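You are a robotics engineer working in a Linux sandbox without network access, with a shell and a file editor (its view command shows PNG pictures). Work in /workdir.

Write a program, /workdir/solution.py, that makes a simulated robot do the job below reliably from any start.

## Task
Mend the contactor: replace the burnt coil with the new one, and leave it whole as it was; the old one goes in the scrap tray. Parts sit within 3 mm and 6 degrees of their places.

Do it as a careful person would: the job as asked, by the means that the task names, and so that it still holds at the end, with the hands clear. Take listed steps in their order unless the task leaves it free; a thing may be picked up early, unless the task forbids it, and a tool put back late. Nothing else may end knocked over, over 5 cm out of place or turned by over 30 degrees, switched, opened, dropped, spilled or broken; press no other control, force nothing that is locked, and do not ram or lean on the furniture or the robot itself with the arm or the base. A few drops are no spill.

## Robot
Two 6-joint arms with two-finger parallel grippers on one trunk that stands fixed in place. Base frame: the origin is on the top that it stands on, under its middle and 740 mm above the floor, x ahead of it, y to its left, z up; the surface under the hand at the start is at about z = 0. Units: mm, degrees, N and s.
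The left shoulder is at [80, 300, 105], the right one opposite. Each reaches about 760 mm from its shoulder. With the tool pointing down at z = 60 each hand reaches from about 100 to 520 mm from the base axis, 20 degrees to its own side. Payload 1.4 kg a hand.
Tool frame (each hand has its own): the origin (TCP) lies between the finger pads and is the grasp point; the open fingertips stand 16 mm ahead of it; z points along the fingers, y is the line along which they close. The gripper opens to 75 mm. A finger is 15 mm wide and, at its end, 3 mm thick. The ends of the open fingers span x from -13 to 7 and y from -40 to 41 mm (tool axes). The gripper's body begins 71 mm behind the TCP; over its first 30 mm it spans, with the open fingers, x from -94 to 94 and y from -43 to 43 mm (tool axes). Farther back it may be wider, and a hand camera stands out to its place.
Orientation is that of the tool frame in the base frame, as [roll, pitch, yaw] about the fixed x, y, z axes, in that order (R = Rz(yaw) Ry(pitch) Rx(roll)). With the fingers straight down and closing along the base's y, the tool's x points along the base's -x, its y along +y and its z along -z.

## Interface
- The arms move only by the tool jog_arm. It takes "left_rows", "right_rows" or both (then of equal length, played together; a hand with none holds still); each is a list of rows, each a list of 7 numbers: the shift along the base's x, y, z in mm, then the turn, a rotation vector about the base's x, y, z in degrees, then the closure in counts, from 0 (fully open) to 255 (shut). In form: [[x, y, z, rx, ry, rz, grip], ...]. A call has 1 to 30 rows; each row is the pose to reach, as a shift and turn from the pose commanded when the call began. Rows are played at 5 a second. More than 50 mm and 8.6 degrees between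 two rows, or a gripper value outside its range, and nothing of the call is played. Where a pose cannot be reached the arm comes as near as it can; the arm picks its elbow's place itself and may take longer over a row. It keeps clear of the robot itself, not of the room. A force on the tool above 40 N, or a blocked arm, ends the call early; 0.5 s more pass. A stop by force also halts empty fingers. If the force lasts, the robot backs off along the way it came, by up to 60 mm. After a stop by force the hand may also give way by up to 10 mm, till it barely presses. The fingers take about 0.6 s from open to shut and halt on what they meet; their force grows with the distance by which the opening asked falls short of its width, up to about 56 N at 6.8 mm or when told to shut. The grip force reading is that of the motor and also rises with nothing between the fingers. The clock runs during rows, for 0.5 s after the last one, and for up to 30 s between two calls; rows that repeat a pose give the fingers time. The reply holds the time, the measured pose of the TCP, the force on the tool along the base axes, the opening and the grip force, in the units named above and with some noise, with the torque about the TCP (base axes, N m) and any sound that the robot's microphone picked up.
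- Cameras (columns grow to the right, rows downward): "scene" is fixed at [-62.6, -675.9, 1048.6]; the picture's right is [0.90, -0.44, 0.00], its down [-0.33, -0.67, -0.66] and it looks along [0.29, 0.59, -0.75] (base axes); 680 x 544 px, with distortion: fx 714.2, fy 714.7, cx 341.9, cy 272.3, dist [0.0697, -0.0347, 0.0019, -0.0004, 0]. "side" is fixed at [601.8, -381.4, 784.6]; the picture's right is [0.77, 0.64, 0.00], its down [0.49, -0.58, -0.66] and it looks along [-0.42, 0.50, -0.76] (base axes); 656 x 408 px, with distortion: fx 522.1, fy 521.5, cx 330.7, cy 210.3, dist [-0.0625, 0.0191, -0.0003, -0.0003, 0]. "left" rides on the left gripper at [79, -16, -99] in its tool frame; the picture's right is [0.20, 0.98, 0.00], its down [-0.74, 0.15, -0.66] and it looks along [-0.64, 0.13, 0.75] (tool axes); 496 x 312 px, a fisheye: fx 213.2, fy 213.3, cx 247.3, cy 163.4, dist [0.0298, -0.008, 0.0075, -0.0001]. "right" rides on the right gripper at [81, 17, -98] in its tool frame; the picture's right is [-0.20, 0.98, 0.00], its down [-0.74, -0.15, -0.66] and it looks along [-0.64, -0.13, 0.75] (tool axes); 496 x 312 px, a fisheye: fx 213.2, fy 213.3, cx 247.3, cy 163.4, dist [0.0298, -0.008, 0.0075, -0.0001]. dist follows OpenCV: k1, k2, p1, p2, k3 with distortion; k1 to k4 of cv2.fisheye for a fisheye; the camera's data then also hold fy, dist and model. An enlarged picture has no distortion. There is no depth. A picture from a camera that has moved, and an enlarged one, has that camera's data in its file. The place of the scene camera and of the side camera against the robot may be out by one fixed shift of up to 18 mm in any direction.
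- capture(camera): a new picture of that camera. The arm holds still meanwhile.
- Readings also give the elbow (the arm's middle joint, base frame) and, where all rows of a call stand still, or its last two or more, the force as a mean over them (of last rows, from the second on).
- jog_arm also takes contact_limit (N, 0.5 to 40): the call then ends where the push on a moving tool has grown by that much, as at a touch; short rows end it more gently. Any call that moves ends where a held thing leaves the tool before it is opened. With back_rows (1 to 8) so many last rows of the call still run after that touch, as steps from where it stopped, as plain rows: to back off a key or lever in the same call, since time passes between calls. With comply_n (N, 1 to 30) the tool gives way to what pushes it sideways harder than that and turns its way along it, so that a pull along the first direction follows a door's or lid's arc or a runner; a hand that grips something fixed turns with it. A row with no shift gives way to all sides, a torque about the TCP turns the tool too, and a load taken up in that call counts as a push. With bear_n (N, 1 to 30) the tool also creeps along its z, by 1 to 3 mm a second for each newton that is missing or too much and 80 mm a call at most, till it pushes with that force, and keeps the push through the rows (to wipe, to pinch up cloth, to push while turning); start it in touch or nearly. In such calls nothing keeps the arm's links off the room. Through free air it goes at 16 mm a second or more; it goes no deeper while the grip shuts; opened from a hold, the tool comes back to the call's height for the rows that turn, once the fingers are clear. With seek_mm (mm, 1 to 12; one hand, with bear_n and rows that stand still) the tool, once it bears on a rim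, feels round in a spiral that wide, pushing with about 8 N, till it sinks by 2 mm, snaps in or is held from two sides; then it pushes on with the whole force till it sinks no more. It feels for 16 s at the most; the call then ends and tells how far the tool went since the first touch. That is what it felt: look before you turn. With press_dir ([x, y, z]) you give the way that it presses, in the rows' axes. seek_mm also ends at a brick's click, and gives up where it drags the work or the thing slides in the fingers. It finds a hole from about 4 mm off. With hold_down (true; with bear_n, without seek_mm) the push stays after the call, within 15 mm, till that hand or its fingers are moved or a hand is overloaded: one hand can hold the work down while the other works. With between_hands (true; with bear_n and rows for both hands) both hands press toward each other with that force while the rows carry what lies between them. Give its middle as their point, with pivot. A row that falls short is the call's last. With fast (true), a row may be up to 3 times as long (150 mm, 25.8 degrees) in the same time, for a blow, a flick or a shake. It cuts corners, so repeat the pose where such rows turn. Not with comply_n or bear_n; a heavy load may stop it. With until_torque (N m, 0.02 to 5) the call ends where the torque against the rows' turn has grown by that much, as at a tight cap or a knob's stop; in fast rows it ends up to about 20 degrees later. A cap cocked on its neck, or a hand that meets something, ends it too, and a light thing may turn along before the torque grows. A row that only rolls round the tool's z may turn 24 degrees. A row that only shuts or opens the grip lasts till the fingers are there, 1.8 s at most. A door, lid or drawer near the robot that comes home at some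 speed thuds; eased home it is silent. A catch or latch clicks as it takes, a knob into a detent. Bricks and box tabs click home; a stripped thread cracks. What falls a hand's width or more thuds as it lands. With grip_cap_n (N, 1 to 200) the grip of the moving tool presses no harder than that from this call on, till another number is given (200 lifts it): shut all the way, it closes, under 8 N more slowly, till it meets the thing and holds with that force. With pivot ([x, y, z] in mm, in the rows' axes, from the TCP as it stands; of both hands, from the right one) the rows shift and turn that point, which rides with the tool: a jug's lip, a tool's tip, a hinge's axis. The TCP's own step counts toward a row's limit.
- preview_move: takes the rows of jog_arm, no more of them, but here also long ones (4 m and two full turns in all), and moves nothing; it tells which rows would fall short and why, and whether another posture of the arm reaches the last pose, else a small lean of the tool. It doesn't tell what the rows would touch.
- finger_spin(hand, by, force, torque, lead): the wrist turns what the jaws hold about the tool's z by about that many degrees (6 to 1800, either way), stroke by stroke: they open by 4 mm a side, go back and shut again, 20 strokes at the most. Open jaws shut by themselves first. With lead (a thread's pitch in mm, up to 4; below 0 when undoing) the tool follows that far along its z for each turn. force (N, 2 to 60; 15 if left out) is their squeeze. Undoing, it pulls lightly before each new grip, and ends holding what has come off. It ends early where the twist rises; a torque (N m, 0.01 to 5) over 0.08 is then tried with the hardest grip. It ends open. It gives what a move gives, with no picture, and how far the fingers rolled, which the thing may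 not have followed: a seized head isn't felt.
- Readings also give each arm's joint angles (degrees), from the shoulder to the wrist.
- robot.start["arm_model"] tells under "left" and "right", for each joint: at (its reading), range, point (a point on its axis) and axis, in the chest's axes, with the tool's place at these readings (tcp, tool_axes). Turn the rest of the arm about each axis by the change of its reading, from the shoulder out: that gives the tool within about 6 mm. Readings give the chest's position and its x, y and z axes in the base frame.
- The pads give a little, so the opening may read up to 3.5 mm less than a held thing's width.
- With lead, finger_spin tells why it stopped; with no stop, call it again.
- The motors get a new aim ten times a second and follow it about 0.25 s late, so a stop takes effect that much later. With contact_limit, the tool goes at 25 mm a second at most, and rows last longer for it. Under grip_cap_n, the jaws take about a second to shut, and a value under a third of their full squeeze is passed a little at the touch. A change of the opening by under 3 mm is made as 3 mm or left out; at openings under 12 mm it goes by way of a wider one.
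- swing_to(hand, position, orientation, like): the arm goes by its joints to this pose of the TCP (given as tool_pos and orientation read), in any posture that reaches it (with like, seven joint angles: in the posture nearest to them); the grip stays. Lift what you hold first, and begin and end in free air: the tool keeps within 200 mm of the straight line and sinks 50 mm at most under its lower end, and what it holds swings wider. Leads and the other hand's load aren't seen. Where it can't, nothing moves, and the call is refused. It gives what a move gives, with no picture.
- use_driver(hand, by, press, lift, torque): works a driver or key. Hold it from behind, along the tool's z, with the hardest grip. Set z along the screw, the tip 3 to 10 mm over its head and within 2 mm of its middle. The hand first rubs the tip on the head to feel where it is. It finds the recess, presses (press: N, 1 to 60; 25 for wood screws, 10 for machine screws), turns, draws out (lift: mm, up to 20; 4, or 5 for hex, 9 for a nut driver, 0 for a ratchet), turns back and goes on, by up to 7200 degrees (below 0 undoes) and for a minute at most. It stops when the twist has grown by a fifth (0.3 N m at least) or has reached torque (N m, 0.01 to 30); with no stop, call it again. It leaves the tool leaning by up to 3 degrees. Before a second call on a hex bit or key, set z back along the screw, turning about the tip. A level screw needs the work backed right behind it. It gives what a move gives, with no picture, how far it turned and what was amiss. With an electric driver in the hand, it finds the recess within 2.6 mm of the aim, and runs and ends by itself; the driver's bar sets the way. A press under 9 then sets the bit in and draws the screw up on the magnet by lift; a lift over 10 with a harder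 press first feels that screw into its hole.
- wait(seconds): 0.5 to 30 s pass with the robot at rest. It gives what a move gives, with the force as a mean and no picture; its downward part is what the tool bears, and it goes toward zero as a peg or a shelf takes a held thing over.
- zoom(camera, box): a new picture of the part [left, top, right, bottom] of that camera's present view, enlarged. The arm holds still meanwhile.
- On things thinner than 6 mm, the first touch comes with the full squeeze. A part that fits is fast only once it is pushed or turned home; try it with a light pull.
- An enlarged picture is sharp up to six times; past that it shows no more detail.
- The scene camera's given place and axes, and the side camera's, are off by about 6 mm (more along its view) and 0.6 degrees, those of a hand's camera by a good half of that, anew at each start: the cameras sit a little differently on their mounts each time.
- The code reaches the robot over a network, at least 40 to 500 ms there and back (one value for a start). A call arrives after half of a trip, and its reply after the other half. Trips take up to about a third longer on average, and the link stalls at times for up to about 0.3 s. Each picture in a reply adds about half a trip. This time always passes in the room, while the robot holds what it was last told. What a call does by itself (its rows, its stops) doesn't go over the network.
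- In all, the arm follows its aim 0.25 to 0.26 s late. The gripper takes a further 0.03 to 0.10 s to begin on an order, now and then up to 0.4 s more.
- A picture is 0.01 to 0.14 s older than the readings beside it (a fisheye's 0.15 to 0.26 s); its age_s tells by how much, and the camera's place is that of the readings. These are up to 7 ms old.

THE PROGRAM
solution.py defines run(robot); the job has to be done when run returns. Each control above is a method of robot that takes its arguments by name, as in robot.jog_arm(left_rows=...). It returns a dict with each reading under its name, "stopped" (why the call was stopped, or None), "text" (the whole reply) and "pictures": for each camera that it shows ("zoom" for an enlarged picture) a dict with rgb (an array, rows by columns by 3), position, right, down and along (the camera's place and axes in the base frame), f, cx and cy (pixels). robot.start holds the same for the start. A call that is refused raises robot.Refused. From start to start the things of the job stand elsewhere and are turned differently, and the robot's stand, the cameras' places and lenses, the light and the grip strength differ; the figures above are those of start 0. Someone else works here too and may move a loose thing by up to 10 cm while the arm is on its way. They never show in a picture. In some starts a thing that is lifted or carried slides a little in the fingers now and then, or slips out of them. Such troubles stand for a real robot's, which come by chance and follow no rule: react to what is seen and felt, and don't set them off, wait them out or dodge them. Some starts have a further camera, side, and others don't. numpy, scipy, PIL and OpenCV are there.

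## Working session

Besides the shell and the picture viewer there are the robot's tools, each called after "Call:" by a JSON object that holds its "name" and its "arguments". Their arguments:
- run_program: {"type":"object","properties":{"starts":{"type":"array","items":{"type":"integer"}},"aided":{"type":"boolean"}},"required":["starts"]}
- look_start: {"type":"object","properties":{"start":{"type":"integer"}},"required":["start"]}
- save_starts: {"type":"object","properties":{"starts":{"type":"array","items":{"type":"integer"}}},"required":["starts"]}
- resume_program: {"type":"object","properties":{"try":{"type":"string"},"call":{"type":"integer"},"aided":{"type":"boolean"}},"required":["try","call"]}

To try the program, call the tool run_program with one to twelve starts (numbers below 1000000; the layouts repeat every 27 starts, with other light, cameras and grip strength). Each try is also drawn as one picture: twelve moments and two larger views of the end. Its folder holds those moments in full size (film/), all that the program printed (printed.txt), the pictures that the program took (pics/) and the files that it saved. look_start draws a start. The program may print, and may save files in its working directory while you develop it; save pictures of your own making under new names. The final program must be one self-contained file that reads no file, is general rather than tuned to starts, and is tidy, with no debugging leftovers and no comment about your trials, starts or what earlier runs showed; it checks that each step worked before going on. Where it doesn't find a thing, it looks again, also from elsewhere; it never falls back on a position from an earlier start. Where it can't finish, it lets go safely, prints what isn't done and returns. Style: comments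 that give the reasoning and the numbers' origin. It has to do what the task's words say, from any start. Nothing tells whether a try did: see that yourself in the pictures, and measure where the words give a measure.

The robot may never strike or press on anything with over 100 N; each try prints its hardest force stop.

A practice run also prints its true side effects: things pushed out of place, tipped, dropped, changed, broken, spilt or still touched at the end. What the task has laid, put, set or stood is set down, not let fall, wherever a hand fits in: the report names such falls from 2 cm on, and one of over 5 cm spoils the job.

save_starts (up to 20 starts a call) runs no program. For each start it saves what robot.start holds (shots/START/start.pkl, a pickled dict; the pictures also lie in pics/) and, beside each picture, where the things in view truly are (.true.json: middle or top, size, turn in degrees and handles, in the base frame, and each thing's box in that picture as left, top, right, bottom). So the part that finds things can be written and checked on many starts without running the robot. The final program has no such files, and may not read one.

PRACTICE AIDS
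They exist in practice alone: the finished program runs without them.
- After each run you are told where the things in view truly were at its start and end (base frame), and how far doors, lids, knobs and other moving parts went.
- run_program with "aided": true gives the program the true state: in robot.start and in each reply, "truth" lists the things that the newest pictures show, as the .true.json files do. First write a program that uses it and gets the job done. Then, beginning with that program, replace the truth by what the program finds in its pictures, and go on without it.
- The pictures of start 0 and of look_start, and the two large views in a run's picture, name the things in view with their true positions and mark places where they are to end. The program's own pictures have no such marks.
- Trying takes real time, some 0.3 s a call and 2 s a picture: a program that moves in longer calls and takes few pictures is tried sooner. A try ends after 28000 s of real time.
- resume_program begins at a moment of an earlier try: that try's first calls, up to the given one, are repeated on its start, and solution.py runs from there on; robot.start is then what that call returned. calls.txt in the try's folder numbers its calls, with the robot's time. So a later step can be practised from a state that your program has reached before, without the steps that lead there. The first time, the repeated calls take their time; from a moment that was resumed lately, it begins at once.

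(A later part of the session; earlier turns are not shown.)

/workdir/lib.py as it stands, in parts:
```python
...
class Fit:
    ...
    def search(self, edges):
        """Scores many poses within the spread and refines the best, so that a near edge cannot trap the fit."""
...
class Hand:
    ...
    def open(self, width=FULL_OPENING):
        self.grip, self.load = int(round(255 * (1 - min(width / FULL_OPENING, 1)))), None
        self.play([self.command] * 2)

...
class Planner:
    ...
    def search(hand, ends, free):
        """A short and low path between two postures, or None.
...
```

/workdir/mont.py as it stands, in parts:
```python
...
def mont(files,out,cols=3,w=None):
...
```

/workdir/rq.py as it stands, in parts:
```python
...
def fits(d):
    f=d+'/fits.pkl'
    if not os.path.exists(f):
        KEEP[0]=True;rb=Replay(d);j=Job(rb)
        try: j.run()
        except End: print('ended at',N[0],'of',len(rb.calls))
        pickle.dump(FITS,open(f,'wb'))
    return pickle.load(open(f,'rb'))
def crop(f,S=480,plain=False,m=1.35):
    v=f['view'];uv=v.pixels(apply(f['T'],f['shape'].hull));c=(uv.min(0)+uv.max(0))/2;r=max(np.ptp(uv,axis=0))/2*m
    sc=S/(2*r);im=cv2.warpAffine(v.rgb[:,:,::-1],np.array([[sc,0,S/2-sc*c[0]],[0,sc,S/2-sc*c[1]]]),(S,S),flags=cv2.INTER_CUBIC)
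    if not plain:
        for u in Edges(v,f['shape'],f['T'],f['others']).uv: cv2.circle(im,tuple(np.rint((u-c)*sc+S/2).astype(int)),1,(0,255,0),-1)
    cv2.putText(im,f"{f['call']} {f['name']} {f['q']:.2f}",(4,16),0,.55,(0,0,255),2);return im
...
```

View /workdir/v/a.png

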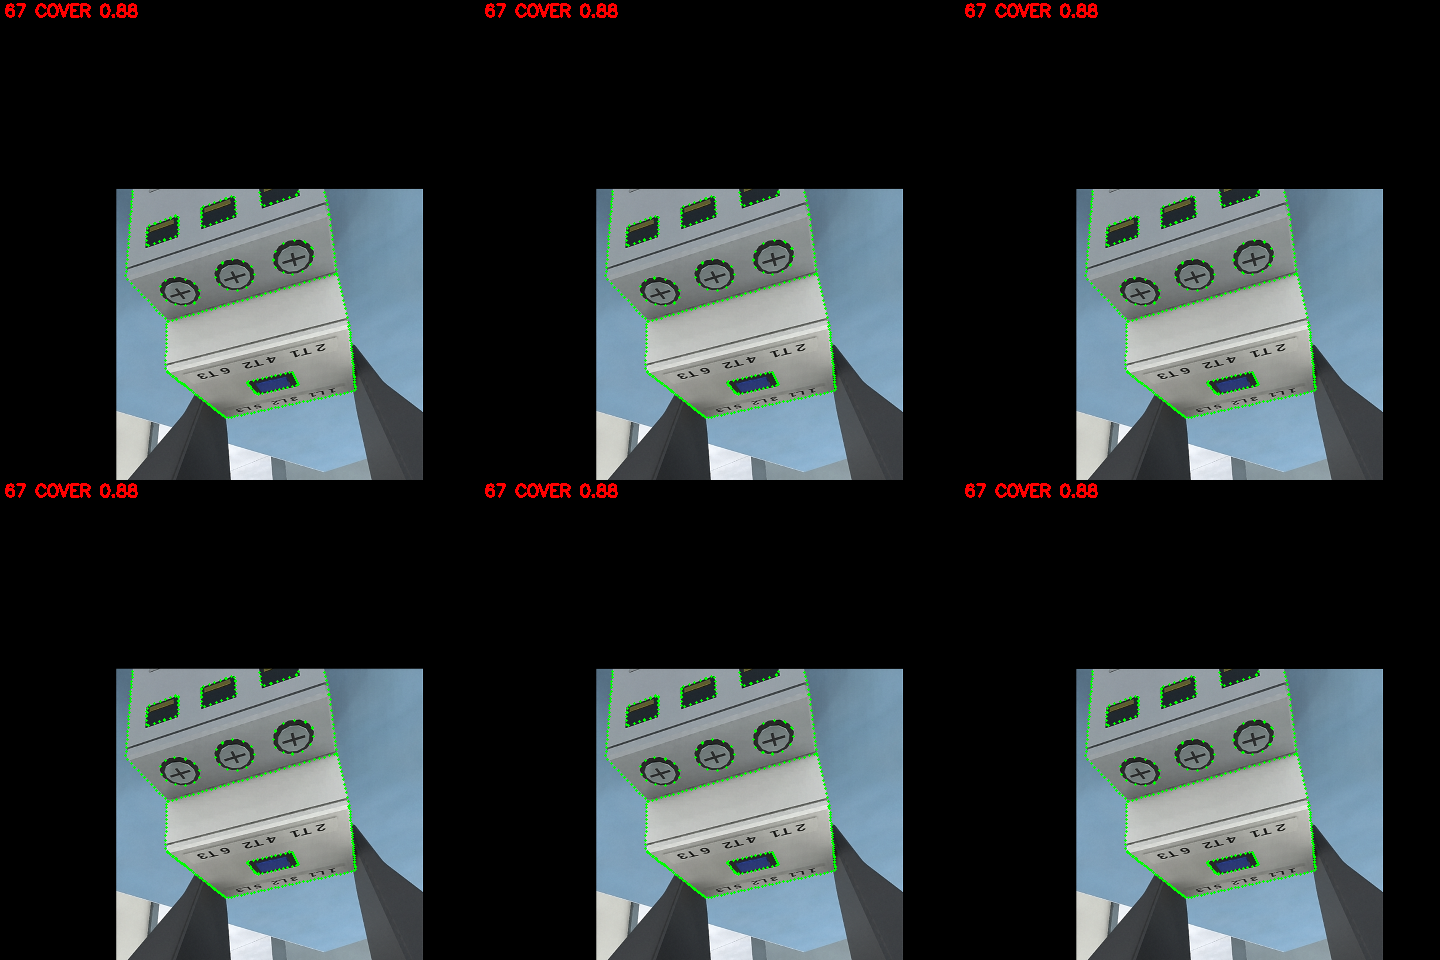

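```bash
cd /workdir && awk -F'[][]' '$2>=126 && $2<=142' runs/035_start87/log.txt | grep -v "fit SPRING.*f=7" | cut -c1-200 | head -60; echo ------; awk -F'[][]' '$2>=222 && $2<=262' runs/035_start88/log.txt | cut -c1-190 | awk '!/fit SPRING/ || c[$1]++<2'
```

```text
[126]     fit BASE q=0.95 n=1226 f=423 d=[-0.5  0.3 -0.   0.  -0.   0.1]
[126]     fit SPRING q=0.77 n=583 f=423 d=[ 0.1  0.  -0.1 -0.  -0.  -0.4]
[126]     fit SPRING q=0.74 n=593 f=423 d=[ 0.2 -0.1  0.2 -0.4 -0.1 -1.6]
[126]     fit SPRING q=0.69 n=599 f=423 d=[ 0.3 -0.3  0.4 -0.4 -0.1 -2.1]
[126]     fit SPRING q=0.66 n=600 f=423 d=[-0.   0.   1.2 -0.1  0.  -0.8]
[126]     fit SPRING q=0.64 n=591 f=423 d=[-0.   0.3  1.8 -0.1  0.2 -1. ]
[126]     fit SPRING q=0.62 n=588 f=423 d=[ 0.5  0.7  2.6  0.1 -0.1 -0.7]
[126]     fit SPRING q=0.64 n=529 f=423 d=[ 1.   0.2 -1.7 -0.1 -0.4 -0.1]
[126]     fit SPRING q=0.63 n=569 f=423 d=[ 0.9 -0.2 -1.3 -0.2 -0.1  1.4]
[126]     fit SPRING q=0.66 n=565 f=423 d=[ 0.7 -0.7 -0.7 -0.3  0.1  2. ]
[126]     fit SPRING q=0.69 n=556 f=423 d=[ 0.2 -0.8 -0.5  0.1  0.4  2.6]
[126]     fit SPRING q=0.74 n=569 f=423 d=[-0.2 -0.3 -0.4  0.6  0.2  1.9]
[126]     fit SPRING q=0.75 n=579 f=423 d=[-0.3 -0.2 -0.   0.   0.2  1.6]
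[126]     gap 1.55 0.29
[127]   nudge z 69.7 short [-0.1 -0.2 -0.7  0.9 -0.6  0.4] F [ 0.5  0.  -0.3] fr [-1.  -0.5  0.5  0.5]
[128]     fit BASE q=0.95 n=1235 f=424 d=[ 0.3  0.   0.1  0.1 -0.  -0. ]
[128]     fit SPRING q=0.77 n=582 f=424 d=[-0.2 -0.1  0.2 -0.2  0.  -0.3]
[128]     fit SPRING q=0.73 n=596 f=424 d=[ 0.1 -0.1  0.3 -0.6 -0.1 -1.6]
[128]     fit SPRING q=0.70 n=604 f=424 d=[ 0.3 -0.3  0.4 -0.3 -0.3 -1.6]
[128]     fit SPRING q=0.67 n=595 f=424 d=[-0.2  0.2  1.3  0.   0.2 -0.8]
[128]     fit SPRING q=0.66 n=591 f=424 d=[ 0.1  0.4  1.9 -0.   0.  -0.8]
[128]     fit SPRING q=0.62 n=589 f=424 d=[ 0.5  0.6  2.6 -0.  -0.2 -1.1]
[128]     fit SPRING q=0.65 n=526 f=424 d=[ 0.9  0.3 -1.8  0.2 -0.4 -0.1]
[128]     fit SPRING q=0.64 n=556 f=424 d=[ 1.  -0.2 -1.3 -0.3 -0.3  1.2]
[128]     fit SPRING q=0.66 n=558 f=424 d=[ 0.9 -0.8 -0.7 -0.4 -0.1  1.7]
[128]     fit SPRING q=0.68 n=554 f=424 d=[ 0.2 -1.  -0.3 -0.   0.2  2.6]
[128]     fit SPRING q=0.73 n=567 f=424 d=[-0.2 -0.5 -0.2  0.3  0.2  1.7]
[128]     fit SPRING q=0.75 n=579 f=424 d=[-0.5 -0.4  0.1 -0.1  0.2  1.9]
[128]     gap 0.76 0.20
[129]   shut w 28.8
[130]   straight r to [338.  -26.4  79.6] short [ 0.   0.5 -2.5 -0.1  0.2 -0. ] F [-0.4 -1.  -0.6] w 28.8
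[131]   straight r to [338.  -26.4  97.6] short [ 1.   1.1  1.7  0.3 -0.3 -0. ] F [ 1.7  1.2 -0.2] w 28.8
[132]     fit SPRING q=0.86 n=590 f=458 d=[ 0.2  0.4 -0.5  0.1 -0.1  0.1]
[132]     fit BASE q=0.97 n=1233 f=458 d=[-0.1  0.5  0.3  0.  -0.   0. ]
[132] > put right table t=277.0
[132]   lacking 0
[132]   leaving table [ 334. -452.    0.    0.    0.  -60.] q=[-25.  12. 113.  39.  91.   2.] hold=[ -4.8  -2.5  25.    3.4 -13.9  30.9]
[132]   route right n=57 top=145
[135]     fit SPRING q=0.40 n=566 f=552 d=[-2.3 -0.9 -0.3 -2.8  3.1 -0. ]
[135]     fit SPRING q=0.65 n=573 f=552 d=[  5.8   2.2 -17.   -5.1   8.4  -0.8]
[135]     fit SPRING q=0.81 n=512 f=552 d=[-2.5 -1.2 -0.5 -2.1  2.4 -1. ]
[135]     fit SPRING q=0.81 n=513 f=552 d=[-2.5 -1.2  9.5 -2.1  2.4 -1.2]
[135] !! TROUBLE in carry: the spring is not seen in the fingers
[135] > recover  t=288.0
[136] > put right table t=289.9
[136]   lacking 0
[136]   leaving table [ 334. -452.    0.   -0.   -0.  -90.] q=[-24.  13. 113.  41.  98.  32.] hold=[ -4.8  -2.5  25.    3.4 -13.9  30.9]
[136]   route right n=16 top=80
[137]   carry True
[138]     fit SPRING q=0.48 n=570 f=552 d=[-0.7 -0.6 -1.8 -2.7  2.2  0.1]
[138]     fit SPRING q=0.65 n=557 f=552 d=[-0.3 -0.4 -7.4 -1.7  1.9 -0.3]
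[138]     fit SPRING q=0.91 n=512 f=552 d=[-1.4 -0.8 -1.5 -1.6  2.4 -1. ]
[138]     fit SPRING q=0.91 n=513 f=552 d=[-1.3 -0.8  8.4 -1.6  2.3 -1. ]
[139] > set_down right  t=294.2
[140]   straight r to [ 330.9 -446.5   40.1] short [ 0.1 -0.6 -1.3  0.1  0.2 -0.2] F [-3.2  0.7 -2.3] w 28.4
------
[222]   nudge z 22.4 short [-0.5 -0.2  0.1  0.6 -0.  -0. ] F [-0.7 -1.1  0. ] fr [-0.9 -0.7  0.6  0.6]
[223]     fit SPRING q=0.88 n=384 f=569 d=[-0.8  0.1 -0.1 -0.   0.1  0.4]
[223]     fit SPRING q=0.89 n=381 f=569 d=[-0.7  0.4  0.3 -0.   0.  -1.7]
[223]     gap 1.62 -0.20
[224]   nudge z 22.4 short [ 0.1 -0.1 -0.2  0.5 -0.3 -0.1] F [-0.2  0.  -0.9] fr [-0.9 -0.7  0.6  0.6]
[225]     fit SPRING q=0.89 n=385 f=571 d=[-0.3  0.4  0.2  0.  -0.1  0.3]
[225]     fit SPRING q=0.87 n=390 f=571 d=[-0.   0.4  0.5 -0.1 -0.2 -1.6]
[225]     gap 0.38 0.20
[226]   shut w 29.2
[227]   straight r to [ 212.6 -140.1   29.5] short [-0.4 -0.6  0.8 -0.1  0.  -0. ] F [1.3 0.3 0.2] w 29.2
[228]   straight r to [ 212.6 -140.1   37.5] short [-1.2 -0.6  0.2 -0.1  0.   0.1] F [-1.7 -0.9  0.1] w 29.2
[229]     fit SPRING q=0.83 n=375 f=571 d=[-0.  -1.2  0.  -0.5  0.2  0.2]
[229]   in seat new coil True [-0.1 -0.5  0.3 -0.5  0.5 -0.3]
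[229] > put right seat t=412.1
[229]   lacking 0
[229]   leaving seat [346.  26.  48.   0.   0.  59.] q=[ 58.  37.  69.  73.  99. -90.] hold=[ 0.  -2.3 23.6 -7.9  7.9 88.3]
[229]   route right n=64 top=112
[232]     fit SPRING q=0.61 n=386 f=672 d=[ 0.1  0.1 -0.3  0.2 -0.1  0.1]
[232]     fit SPRING q=0.65 n=258 f=672 d=[ 1.1  4.9 -7.1 12.3 -3.3  0.5]
[232]     fit BASE q=0.97 n=1021 f=672 d=[-1.3  2.3 -1.2 -0.3 -0.5  0.5]
[233]   carry True
[233] > insert right   t=424.2
[233] > steer right spring    t=424.2
[234]     fit SPRING q=0.65 n=371 f=518 d=[ 0.1 -0.  -0.1 -0.1 -0.2  0.1]
[234]     fit SPRING q=0.65 n=375 f=518 d=[ 0.1 -0.  -0.  -0.1 -0.2  0.4]
[234]     fit BASE q=0.87 n=1221 f=518 d=[-0.7  1.3  0.4  0.2 -0.2  0.1]
[234]     gap 4.53 0.00
[237]   nudge z 96.7 short [-1.2  1.1  1.  -1.5 -1.9  0. ] F [1.6 2.7 0.9] fr [-0.9 -0.7  0.5  0.6]
[238]     fit SPRING q=0.60 n=374 f=506 d=[ 0.1  0.1 -0.2  0.   0.   0. ]
[238]     fit SPRING q=0.56 n=375 f=506 d=[ 0.1  0.1 -0.3  0.   0.1  0.1]
[238]     fit BASE q=0.92 n=1190 f=506 d=[ 1.5 -0.4 -0.2  0.  -0.1 -0.2]
[238]     gap 2.29 0.00
[239]     fit SPRING q=0.57 n=371 f=502 d=[-0.   0.   0.   0.4  0.1  0.1]
[239]     fit SPRING q=0.58 n=372 f=502 d=[-0.   0.   0.   0.6  0.3  0.4]
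[239]     fit BASE q=0.92 n=1209 f=502 d=[-0.3  0.2 -0.   0.   0.   0. ]
[239]     fit NEW_COIL q=0.81 n=643 f=502 d=[ 0.3 -0.  -0.1  1.   0.3  0.5]
[239]   in seat new coil True [ 0.3 -0.5  0.2  0.5  0.8  0.2]
[239] > tip_in right  t=429.4
[239] > steer right spring    t=429.4
[240]     fit SPRING q=0.61 n=373 f=502 d=[-0.  -0.   0.1 -0.   0.1  0.1]
[240]     fit SPRING q=0.56 n=366 f=502 d=[-0.   0.1 -0.1 -0.2  0.2  0.2]
[240]     fit BASE q=0.92 n=1212 f=502 d=[ 0.  0.  0.  0. -0. -0.]
[240]     gap 1.36 17.18
[241]   straight r to [349.4  23.9  78.3] short [ 0.1  1.  -0.5  0.   0.2  0.2] F [-2.4 -2.5 -1.4] w 29.2
[245]   nudge z 78.3 short [ 0.1 -0.1  0.5 -0.3  0.2 -0.4] F [1.9 2.5 0.3] fr [-0.8 -0.7  0.5  0.4]
[246]     fit SPRING q=0.65 n=355 f=458 d=[-0.1 -0.2  0.5  0.3  0.2  0. ]
[246]     fit SPRING q=0.68 n=355 f=458 d=[-0.1 -0.2  0.5  0.3  0.3  0.2]
[246]     fit BASE q=0.96 n=1296 f=458 d=[-0.2 -0.4 -0.2  0.   0.  -0.1]
[246]     gap 2.65 0.35
[249]   nudge z 77.8 short [-0.2  0.1 -0.3  0.  -0.2 -0.8] F [0.4 0.6 0.9] fr [-0.8 -0.7  0.6  0.4]
[250]     fit SPRING q=0.65 n=355 f=458 d=[-0.   0.1 -0.1 -0.  -0.1  0.1]
[250]     fit SPRING q=0.68 n=354 f=458 d=[-0.   0.1 -0.2  0.   0.1  0.2]
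[250]     fit BASE q=0.96 n=1293 f=458 d=[-0.2  0.5  0.2  0.1 -0.   0. ]
[250]     gap 1.80 0.13
[251]   nudge z 77.9 short [-0.4  0.3 -0.3 -0.   0.3  0.6] F [-0.9 -1.3 -1.7] fr [-0.8 -0.7  0.6  0.4]
[252]     fit SPRING q=0.57 n=354 f=461 d=[-0.3 -0.1  0.4  0.5  0.4 -0. ]
[252]     fit SPRING q=0.76 n=264 f=461 d=[  0.6   6.8 -11.6  17.6  -1.1  -0. ]
[252]     fit BASE q=0.93 n=1266 f=461 d=[-0.9  0.6  0.   0.   0.1  0.1]
[252]     gap 13.22 -7.64
[254]   straight r to [342.7  28.8  89.5] short [ 0.9 -1.6  0.3 -0.7 -0.4 -0.3] F [ 0.5  1.4 -0.4] w 29.2
[257]   nudge z 89.5 short [-0.2  0.2  1.5 -0.5  0.1  0.2] F [-0.4 -1.6 -1.3] fr [-0.8 -0.9  0.7  0.8]
[258]     fit SPRING q=0.67 n=391 f=519 d=[-0.3 -0.2  0.7 -0.4 -0.  -0.2]
[258]     fit SPRING q=0.48 n=357 f=519 d=[-1.7 -3.1 -2.  -3.6  1.5 -0.6]
[258]     fit BASE q=0.97 n=934 f=519 d=[ 1.8 -2.7  1.3 -0.3  0.  -0. ]
[258]     gap 4.07 -2.30
[260]   nudge z 88.8 short [ 0.2  0.1  0.3  0.5  0.6 -0.3] F [-0.7 -0.9 -0.6] fr [-0.8 -1.1  0.7  0.6]
[261]     fit SPRING q=0.71 n=361 f=521 d=[-0.4 -2.6 -2.6 -4.8  0.9  0.2]
[261]     fit SPRING q=0.71 n=315 f=521 d=[-2.5  3.2  6.5  1.3  2.1 -2. ]
[261]     fit BASE q=0.97 n=942 f=521 d=[ 0.  -0.3  0.1 -0.   0.  -0. ]
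[261]     gap 3.48 6.54
```

```bash
cd /workdir && cat src/g_planner.py
```

```text
# ----------------------------------------------------------------------------------------------
# Planning: which hand, which grasp, where to set a part down, and the way there.
# ----------------------------------------------------------------------------------------------

FREE_AIR = 12  # mm between a hand, or its load, and anything else before it may leave its upright path
SPARE = 1.5  # mm and degrees that a plan keeps in reserve, as a part never sits in the fingers quite as planned
CRUISE = 48  # mm over the table in between: that clears the tray and the coils wherever they have been moved

# The upright path to a grasp: how far the hand must rise from it, empty and loaded, and how wide it can open.
Column = namedtuple("Column", "empty loaded opening")
# Where a part may go: poses, their costs, and a test of a pose's index that is too slow to make for all.
Goals = namedtuple("Goals", "place poses costs suits", defaults=[lambda k: True])


def hand_balls(side):
    """Centres and radii of balls that fill the gripper's body, the camera on its stick and the wrist."""
    return np.array([(x, y, -77, 10) for x in range(-88, 3, 18) for y in (-38, -13, 13, 38)]
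                    + [(x, y, -96, 20) for x in (-76, -44, -12) for y in (-26, 26)]
                    + [(30, -5 * side, -92, 12), (55, -11 * side, -95, 12), (79, -16 * side, -99, 20)]
                    + [(-44, 0, z, 45) for z in (-130, -170, -210, -250)], float)


class Planner:
    def __init__(self, bench, hands):
        self.bench, self.hands = bench, hands
        self.random = np.random.default_rng(0)
        self.mishaps = []  # where the tool was at each trouble since a part last got to its place

    def room(self, points, but=None):
        """Each point's distance from the table and the things."""
        return np.minimum(self.bench.clearance(points, but), points[..., 2])

    def body_room(self, hand, q):
        """For each posture, the least distance of hand and forearm from the things and the waiting arm."""
        balls = hand_balls(hand.side)
        forearm = carried(twist(hand.error[:6]) @ hand.arm.links(q)[2], np.linspace(*hand.arm.points[2:4], 6))
        centres = np.concatenate([carried(hand.tool_at(q), balls[:, :3]), forearm], axis=1)
        # The waiting arm takes up two corners of the table: one for its foot and elbow, one for its hand.
        waiting = np.min([np.maximum(centres[..., 0] - x, y + hand.side * centres[..., 1])
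                          for x, y in ((140, 200), (200, 335))], axis=0)
        return (np.minimum(self.room(centres), waiting) - np.r_[balls[:, 3], [50] * 6]).min(1)

    def strain(self, hand, tools, spare):
        """What these poses cost: nearness to a joint's limit, a stretched or folded elbow, a joint turned far."""
        q = hand.joints_for(tools)
        slack, elbow = hand.slack(q), q[..., 2]
        cost = (np.maximum(10 - slack, 0) / 3 + np.maximum(80 - elbow, 0) / 7 + np.maximum(elbow - 115, 0) / 5
                + np.maximum(q[..., 0] - 55, 0) / 8 + (q[..., 5] / 60) ** 2 + ((q[..., 4] - 90) / 40) ** 2)
        # The next plan should not be the one that has just failed: not within 40 mm and 20 degrees of it.
        for T in self.mishaps:
            apart = ((tools - T) ** 2 * (4, 4, 4, 40.0 ** -2)).sum((1, 2))
            cost += 8 * np.exp(-apart) + self.random.random(cost.shape)
        return np.where(slack > 1.5 + spare, cost, np.inf)

    def column(self, hand, part, T, grasp, width, spare):
        """The Column for this grasp of the part at T; None where it is blocked or out of reach."""
        lifts = np.arange(0, 135, 5)
        tools = np.array([raised(T @ grasp, lift) for lift in lifts])
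        tools = tools[:np.cumprod(np.isfinite(self.strain(hand, tools, spare))).sum()]
        if len(tools) < 3:
            return None
        was, part.T = part.T, T
        try:
            body = self.body_room(hand, hand.joints_for(tools))
            if body[0] < 2 + 2 * spare:
                return None
            shut, load = (self.room(carried(tools, points), part).min(1)
                          for points in (finger_points(round(width)), apply(inv(grasp), part.skin)))
            # 10 mm free on each side of the part, or less where something stands near.
            for opening in (round(min(width + gap, FULL_OPENING)) for gap in (20, 13, 8)):
                wide = self.room(carried(tools, finger_points(opening)), part).min(1)
                span = np.vstack([np.linspace((0, -opening / 2, 16), (0, opening / 2, 16), 9), finger_points(opening)])
                over = part.distance(carried(tools, span)).min(1)
                tops = [np.min(rooms, axis=0) >= FREE_AIR for rooms in ((body, wide, over), (body, shut, load))]
                way = slice(0, max(top.argmax() for top in tops) + 1)
                if (all(top.any() for top in tops) and body[way].min() >= 2 + 2 * spare
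                        and min(wide[way].min(), shut[way].min()) >= 0.8 + spare / 2):
                    return Column(*(lifts[top.argmax()] for top in tops), opening)
        finally:
            part.T = was
        return None

    @staticmethod
    def downward(part, T):
        """Indices of the grasps that come from above, within 55 degrees, and close about level."""
        tools = T @ part.grasps
        return np.flatnonzero((tools[:, 2, 2] < -0.57) & (np.abs(tools[:, 2, 1]) < 0.57))

    def spots(self, part):
        """Places of bare mat with room for the part and the fingers, and what each costs."""
        bench, radius = self.bench, size((part.shape.high - part.shape.low)[:2]) / 2
        bare = CELL * cv2.distanceTransform(np.pad(bench.bare, 1).astype(np.uint8), cv2.DIST_L2, 5)[1:-1, 1:-1]
        points = CELLS[::6, ::6][(bare[::6, ::6] > radius + 12) & (CELLS[::6, ::6, 0] < 520)]
        gap = bench.clearance(points + (0, 0, 4), but=part) - radius
        offset = apply(inv(bench.base.T), points)
        # Close by, but not crowded, and not where the camera hangs while a hand is in the contactor.
        cost = (np.linalg.norm(offset, axis=1) / 60 + np.maximum(80 - gap, 0) / 12
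                + 4 * ((np.abs(offset[:, 1]) < 90) & (offset[:, 0] > -220)) + np.maximum(offset[:, 0] - 30, 0) / 30)
        return points[gap > 25], cost[gap > 25]

    def goals(self, part, place, lies):
        """Goals for the part in its seat, or in one of these lies in the tray or on the table."""
        if place == "seat":
            turns = np.arange(0, 360, part.symmetry)
            # Even the round spring goes back as it was, where that is no trouble.
            return Goals(place, np.array([self.bench.seat(part) @ spin(0, 0, turn) for turn in turns]),
                         part.round * np.minimum(turns, 360 - turns) / 20)
        if place == "tray":
            points, costs = apply(self.bench.tray.T, [(x, 0, TRAY_FLOOR) for x in (0, 30, -30)]), np.array([0, 3, 3])
        else:
            points, costs = self.spots(part)
        headed = np.array([spin(0, 0, turn) @ lie for lie in lies for turn in range(0, 360, 30)])
        poses = np.tile(headed, (len(points), 1, 1))
        poses[:, :3, 3] += np.repeat(points, len(headed), axis=0)
        return Goals(place, poses, np.repeat(costs, len(headed)))

    def destination(self, hand, part, grasp, width, goals, spare):
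        """The cheapest of these goals that the hand reaches with this grasp, as (cost, pose, column), or None."""
        possible = np.flatnonzero(np.isfinite(goals.costs) & (goals.poses[:, 2] @ grasp[:, 2] < -0.57))
        if len(possible):
            costs = goals.costs[possible] + self.strain(hand, goals.poses[possible] @ grasp, spare)
            for k in np.argsort(costs)[:min(np.isfinite(costs).sum(), 30)]:
                T = goals.poses[possible[k]]
                column = goals.suits(possible[k]) and self.column(hand, part, T, grasp, width, spare)
                if column:
                    return costs[k] + (width + 20 - column.opening) / 4, T, column
        return None

    def stops(self, part, rests, onward, slanted=False):
        """Goals on the table, in these rests, from which one new grasp takes the part to the onward goals."""
        grips = [(hand, part.grasps[k], part.widths[k]) for hand in self.hands for rest in rests
                 for k in self.random.permutation(self.downward(part, rest))[:60 // len(rests)]]
        grips = [(hand, *grip) for hand, *grip in grips if self.destination(hand, part, *grip, onward, SPARE)]
        pairs = [(lie, rest) for rest in rests for lie in (part.toppling(rest) if slanted else [rest])]
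        released, settled = (self.goals(part, "table", lies) for lies in zip(*pairs))
        strains = np.array([self.strain(hand, settled.poses @ grasp, SPARE) for hand, grasp, _ in grips]
                           + [np.full(len(settled.poses), np.inf)])

        @lru_cache(maxsize=None)
        def suits(k):
            return any(self.column(grips[j][0], part, settled.poses[k], *grips[j][1:], SPARE)
                       for j in np.argsort(strains[:, k])[:6] if np.isfinite(strains[j, k]))
        return Goals("table", released.poses, released.costs + strains.min(0), suits)

    def stages(self, part, T, place):
        """Where a part that lies as in T may go next, best first: to its place, or to a stop on the way."""
        upright, lie = part.rests[:1], max(part.rests, key=lambda rest: rest[2, :3] @ T[2, :3])
        final = self.goals(part, place, upright)
        yield final
        if lean(T) < 45:
            if place != "table":
                yield self.stops(part, upright, final)
            return
        # A fallen part is stood up by quarter turns, after a stop that gives it the heading for that.
        standing = self.goals(part, "table", upright + part.toppling(upright[0]))
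        yield standing
        if place == "tray":
            yield self.goals(part, place, [lie])
        if lean(T) > 120:
            standing = self.stops(part, [rest for rest in part.rests if 60 < lean(rest) < 120], standing, slanted=True)
            yield standing
        yield self.stops(part, [lie], standing)

    def best_grip(self, part, place, spare):
        """The hand and grasp with which the part comes nearest to its place, as (hand, grasp, width, column)."""
        usable = self.downward(part, part.T)
        choices = [(cost + part.awkward[k], hand, part.grasps[k], part.widths[k]) for hand in self.hands
                   for k, cost in zip(usable, self.strain(hand, part.T @ part.grasps[usable], spare)) if cost < np.inf]
        choices.sort(key=lambda choice: choice[0])

        @lru_cache(maxsize=None)
        def column(k):
            return self.column(choices[k][1], part, part.T, *choices[k][2:], spare)
        for goals in self.stages(part, part.T, place) if any(map(column, range(len(choices)))) else ():
            found = []
            for k, (cost, hand, grasp, width) in enumerate(choices[:200]):
                end = column(k) and self.destination(hand, part, grasp, width, goals, spare)
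                if end:
                    found.append((cost + end[0] + (width + 20 - column(k).opening) / 4, k))
                if len(found) == 8:
                    break
            if found:
                k = min(found)[1]
                return *choices[k][1:], column(k)
        return None

    def taking(self, part, place):
        """The best grip; failing that a tighter one, or one that only brings the part to a better spot."""
        for aim, spare in product(dict.fromkeys((place, "table")), (SPARE, 0.3)):
            grip = self.best_grip(part, aim, spare)
            if grip:
                return grip
        part.known = False  # it may have been seen wrongly
        raise Trouble(f"no hand can get at the {part.name}")

    def leaving(self, hand, place):
        """Where the hand takes its load, as (place, pose, column)."""
        part = hand.load
        stages = [self.stages(part, hand.tool @ hand.hold, aim) for aim in dict.fromkeys((place, "table"))]
        # One that has turned too far in the fingers for all that is laid down in any way.
        for goals in chain(*stages, [self.goals(part, "table", part.rests)]):
            end = self.destination(hand, part, inv(hand.hold), hand.width, goals, 0)
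            if end:
                return goals.place, *end[1:]
        raise Trouble(f"there is no place for the {part.name}")

    def lacking(self, hand):
        """How far a hand must still rise to be in free air, give or take what its readings are off by."""
        lifts = np.arange(0, 135, 3)
        room = self.room(carried(np.array([raised(hand.tool, lift) for lift in lifts]), hand.skin)).min(1)
        return lifts[(room > FREE_AIR - 4).argmax()]

    def route(self, hand, goal):
        """Joint angles along a free way to these; with less room to spare only where there is no other."""
        points = hand.skin

        def measure(q):
            tools = hand.tool_at(q)
            X = carried(tools, points)
            return tools[:, :3, 3], np.minimum(self.room(X).min(1), self.body_room(hand, q)), X[..., 2].min(1)
        ends = np.array([hand.q, goal])
        ends_at, ends_room, ends_low = measure(ends)
        for comfort in (1, 0.5, 0):
            def free(q):
                """Away from both ends the way keeps 25 mm of room, as the arm cuts corners, and its height."""
                at, room, low = measure(q)
                away = comfort * np.linalg.norm(at[:, None] - ends_at, axis=2)
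                aside = comfort * np.linalg.norm((at[:, None] - ends_at)[..., :2], axis=2)
                least_room = np.minimum((np.minimum(ends_room, FREE_AIR) - 2 + away / 5).min(1), 10 + 15 * comfort)
                least_low = np.minimum((ends_low - 3 + aside).min(1), comfort * np.clip(ends_low[1] - 3, CRUISE, 100))
                return (room >= least_room) & (low >= least_low)
            path = self.search(hand, ends, free)
            if path is not None:
                return path
        raise Trouble("no free way")

    @staticmethod
    def search(hand, ends, free):
        """A short and low path between two postures, or None.

        Postures above and beside the direct way are the nodes of a graph. Its shortest path is checked,
        and blocked legs are struck out till one is free.
        """
        def leg(a, b):
            """1.5 degrees of a joint move the tool by about 10 mm."""
            return np.linspace(a, b, int(np.abs(b - a).max() / 1.5) + 2)[1:]
        if free(leg(*ends)).all():
            return leg(*ends)
        direct = hand.tool_at(np.linspace(*ends, 7))
        rises = np.array([0, 20, 40, 60, 80, 105, 135, 170, 220])
        heights = np.r_[direct[:, 2, 3].min() + rises, direct[[0, -1], 2, 3] + 15]
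        offsets = [(0, 0), (60, 0), (-60, 0), (0, 60), (0, -60), (-60, 100 * hand.side)]
        tools = np.array([shift(x, y, z - T[2, 3]) @ T for T in direct for z in heights for x, y in offsets])
        q = hand.within_limits(np.vstack([ends, hand.joints_for(tools)]), 2)
        nodes = np.vstack([ends, q[free(q)]])
        at = hand.tool_at(nodes)[:, :3, 3]
        length = np.linalg.norm(at[:, None] - at, axis=2) + np.linalg.norm(nodes[:, None] - nodes, axis=2)
        # What is carried high falls far if it slips. Legs join neighbours only, so that most of them are free.
        cost = 10 + length * (1 + (at[:, None, 2] + at[:, 2]) / 300)
        cost[length > 60 + length[0, 1] / 4] = np.inf
        checked = set()
        for _ in range(200):
            towards_goal, way = dijkstra(cost, indices=1, return_predecessors=True)[1], [0]
            if towards_goal[0] < 0:
                break
            while way[-1] != 1:
                way.append(towards_goal[way[-1]])
            for a, b in set(zip(way, way[1:])) - checked:
                if free(leg(nodes[a], nodes[b])).all():
                    checked.add((a, b))
                else:
                    cost[a, b] = cost[b, a] = np.inf
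            if checked.issuperset(zip(way, way[1:])):
                return np.vstack([leg(nodes[a], nodes[b]) for a, b in zip(way, way[1:])])
        return None
```

```bash
cd /workdir && cat > t67.py <<'E'
import sys;from rq import *
F=fits('runs/035_start88')
ims=[]
for c in (229,250,252):
    G=[f for f in F if f['call']==c and f['name']=='SPRING']
    print(c,[round(f['q'],2) for f in G])
    ims+=[crop(G[0],plain=True,m=2.2),crop(G[0],m=2.2),crop(max(G,key=lambda f:f['q']),m=2.2)]
mont(ims,'v/a.png',3)
E
timeout 570 python3 t67.py
```

```text
The contactor is mended, and the burnt coil is in the scrap tray.
229 [np.float64(0.83)]
250 [np.float64(0.65), np.float64(0.68), np.float64(0.63), np.float64(0.5)]
252 [np.float64(0.57), np.float64(0.76), np.float64(0.81)]
```

View /workdir/v/a.png

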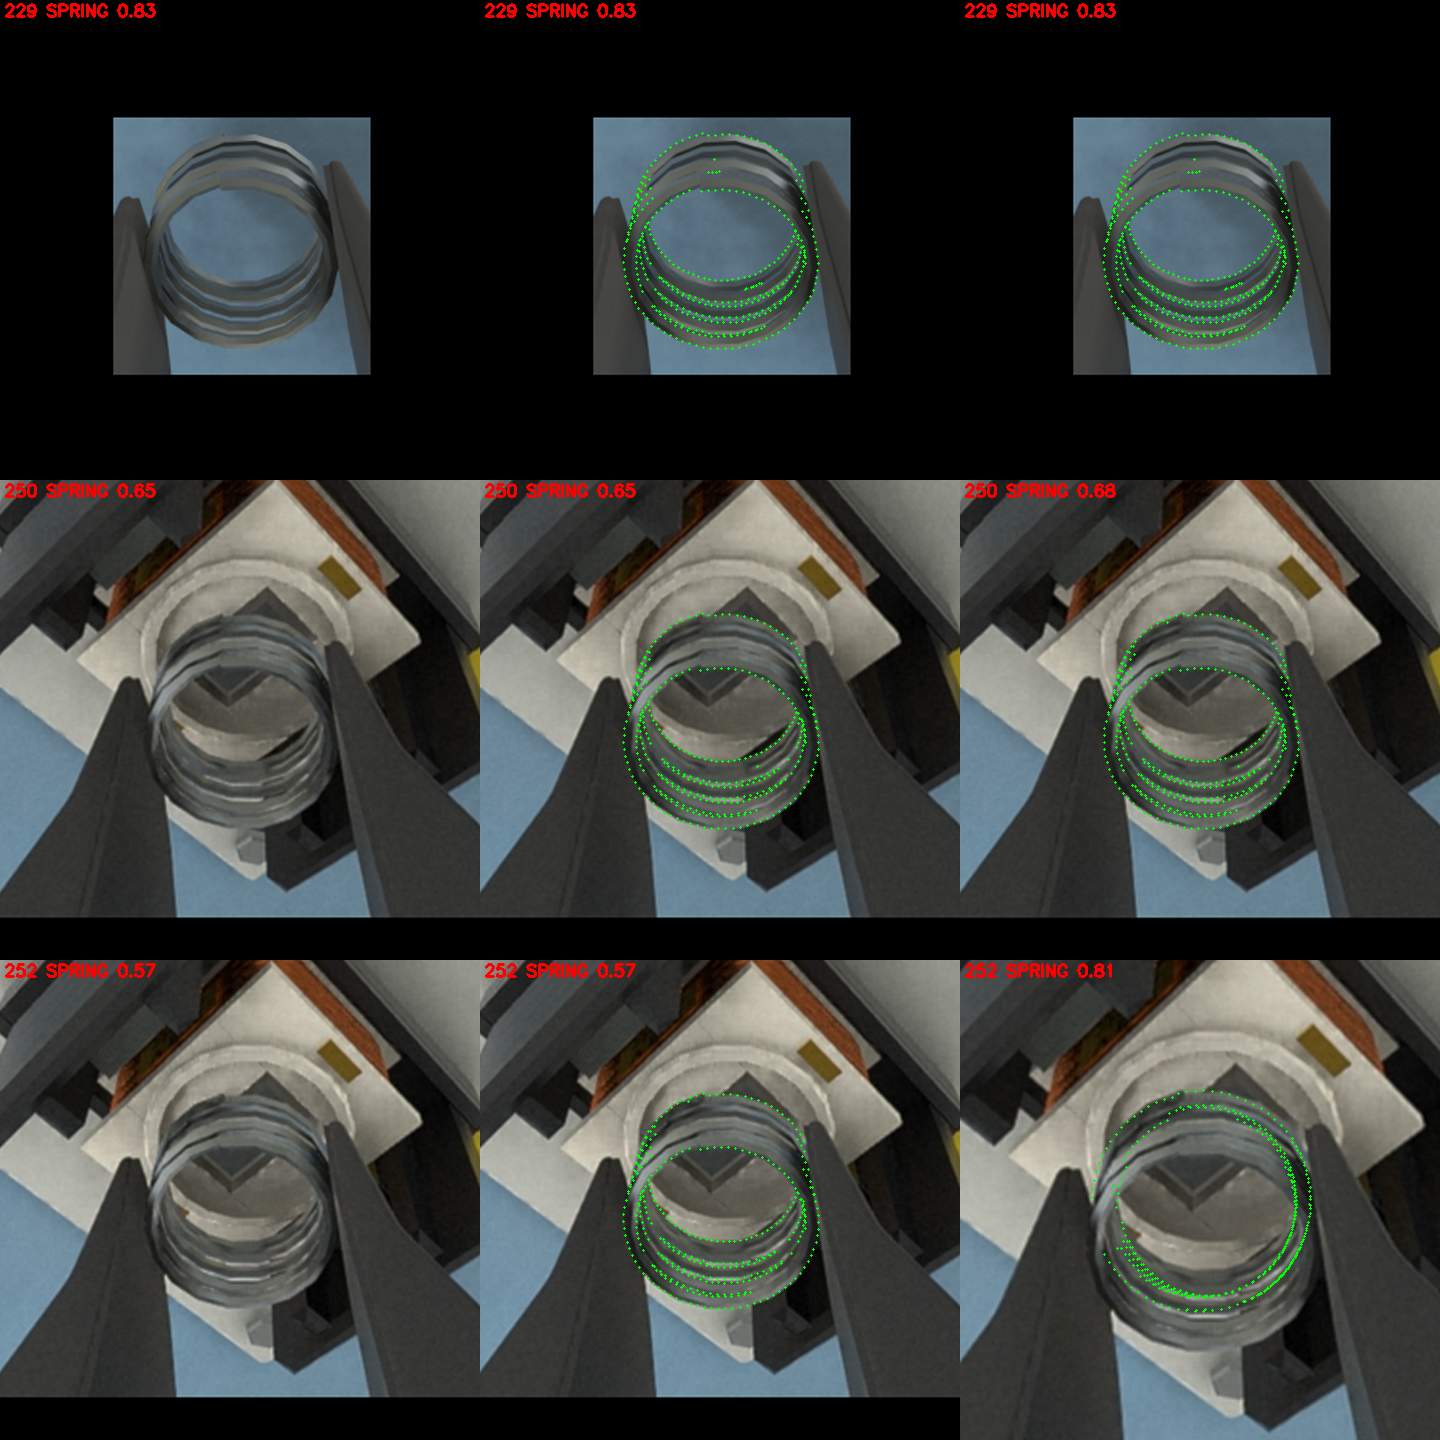

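```bash
cd /workdir && cat > t68.py <<'E'
import re,glob,itertools
for f in sorted(glob.glob('runs/03[45]*/log.txt')):
    L=[l for l in open(f) if ' fit ' in l]
    for (c,n),g in itertools.groupby(L,key=lambda l:(l.split()[0],l.split()[2])):
        g=list(g)
        if n=='SPRING' and 2<=len(g)<=4:
            r=[re.search(r'q=(\S+) n=(\d+) f=\d+ d=\[(.*)\]',l).groups() for l in g]
            if float(r[0][0])<=0.7: print(f[5:17],c,' | '.join(f"{q} {k} [{' '.join(d.split())}]" for q,k,d in r))
E
python3 t68.py | cut -c1-230
```

```text
034_start14/ [256] 0.65 581 [-0.2 -0. 0.2 0.7 0.1 -0.2] | 0.69 582 [-0.1 0.1 0.1 0.9 0.2 -0.7] | 0.62 577 [7. 2.9 1.3 -2.6 3.1 -0.7] | 0.62 571 [8.4 7.4 11. 5.3 0.6 0.1]
034_start63/ [243] 0.53 236 [4.1 0.2 2.9 1. 0.2 11.5] | 0.57 235 [3.6 0.1 1.9 0.8 -0. 12.7] | 0.58 229 [2.4 -3.1 2.9 0.4 -0.6 8.3] | 0.58 227 [-0.6 3.6 -0.3 -0.3 -0.2 -11.2]
035_start87/ [135] 0.40 566 [-2.3 -0.9 -0.3 -2.8 3.1 -0.] | 0.65 573 [5.8 2.2 -17. -5.1 8.4 -0.8] | 0.81 512 [-2.5 -1.2 -0.5 -2.1 2.4 -1.] | 0.81 513 [-2.5 -1.2 9.5 -2.1 2.4 -1.2]
035_start87/ [138] 0.48 570 [-0.7 -0.6 -1.8 -2.7 2.2 0.1] | 0.65 557 [-0.3 -0.4 -7.4 -1.7 1.9 -0.3] | 0.91 512 [-1.4 -0.8 -1.5 -1.6 2.4 -1.] | 0.91 513 [-1.3 -0.8 8.4 -1.6 2.3 -1.]
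035_start88/ [232] 0.61 386 [0.1 0.1 -0.3 0.2 -0.1 0.1] | 0.65 258 [1.1 4.9 -7.1 12.3 -3.3 0.5] | 0.51 365 [1.7 8.1 -4.1 19.6 -5.9 -0.1] | 0.42 364 [2.2 9. 4.1 22.2 -7.3 -0.1]
035_start88/ [234] 0.65 371 [0.1 -0. -0.1 -0.1 -0.2 0.1] | 0.65 375 [0.1 -0. -0. -0.1 -0.2 0.4] | 0.57 326 [1.7 4.6 0.1 16.8 -3.2 0.1] | 0.64 400 [1.1 6.7 13.8 28.1 -4.3 0.1]
035_start88/ [238] 0.60 374 [0.1 0.1 -0.2 0. 0. 0.] | 0.56 375 [0.1 0.1 -0.3 0. 0.1 0.1] | 0.57 373 [0.1 0.6 9.6 0.1 0.2 0.1] | 0.83 424 [2.2 9.8 5.9 28.6 -4.8 -0.]
035_start88/ [239] 0.57 371 [-0. 0. 0. 0.4 0.1 0.1] | 0.58 372 [-0. 0. 0. 0.6 0.3 0.4] | 0.66 357 [1.8 8.5 -5.6 16.2 -5.1 -0.5] | 0.73 408 [1.9 9.6 6.2 26.6 -3.3 0.2]
035_start88/ [240] 0.61 373 [-0. -0. 0.1 -0. 0.1 0.1] | 0.56 366 [-0. 0.1 -0.1 -0.2 0.2 0.2] | 0.56 364 [0.1 0.7 9.7 -0.2 -0. 0.2] | 0.58 375 [2.2 9.3 3.4 15.9 -5.5 -0.4]
035_start88/ [246] 0.65 355 [-0.1 -0.2 0.5 0.3 0.2 0.] | 0.68 355 [-0.1 -0.2 0.5 0.3 0.3 0.2] | 0.86 200 [1.8 4. -3.2 5.5 -3.1 0.1] | 0.63 239 [-1.3 1.1 5. -4.2 4. -1.7]
035_start88/ [250] 0.65 355 [-0. 0.1 -0.1 -0. -0.1 0.1] | 0.68 354 [-0. 0.1 -0.2 0. 0.1 0.2] | 0.63 369 [2.2 8.9 1.2 27.9 -4.5 1.] | 0.50 199 [-1. 4.4 0.5 -0.3 4. -0.5]
035_start88/ [252] 0.57 354 [-0.3 -0.1 0.4 0.5 0.4 -0.] | 0.76 264 [0.6 6.8 -11.6 17.6 -1.1 -0.] | 0.81 373 [1.6 9.7 0.4 29.7 -3.6 0.1]
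035_start88/ [258] 0.67 391 [-0.3 -0.2 0.7 -0.4 -0. -0.2] | 0.48 357 [-1.7 -3.1 -2. -3.6 1.5 -0.6] | 0.85 249 [-2.2 -3. -3.8 -8.3 3.5 -0.2] | 0.80 223 [-2.3 -1.1 0.2 -5. 3.6 -0.7]
035_start88/ [264] 0.68 318 [-0.1 -0.5 -0.1 -3.2 1.3 0.2] | 0.47 325 [-0.3 -0.2 9.1 -8.2 1. 0.2] | 0.78 308 [-0.4 0.9 13.7 -7.3 0.9 -0.2]
```

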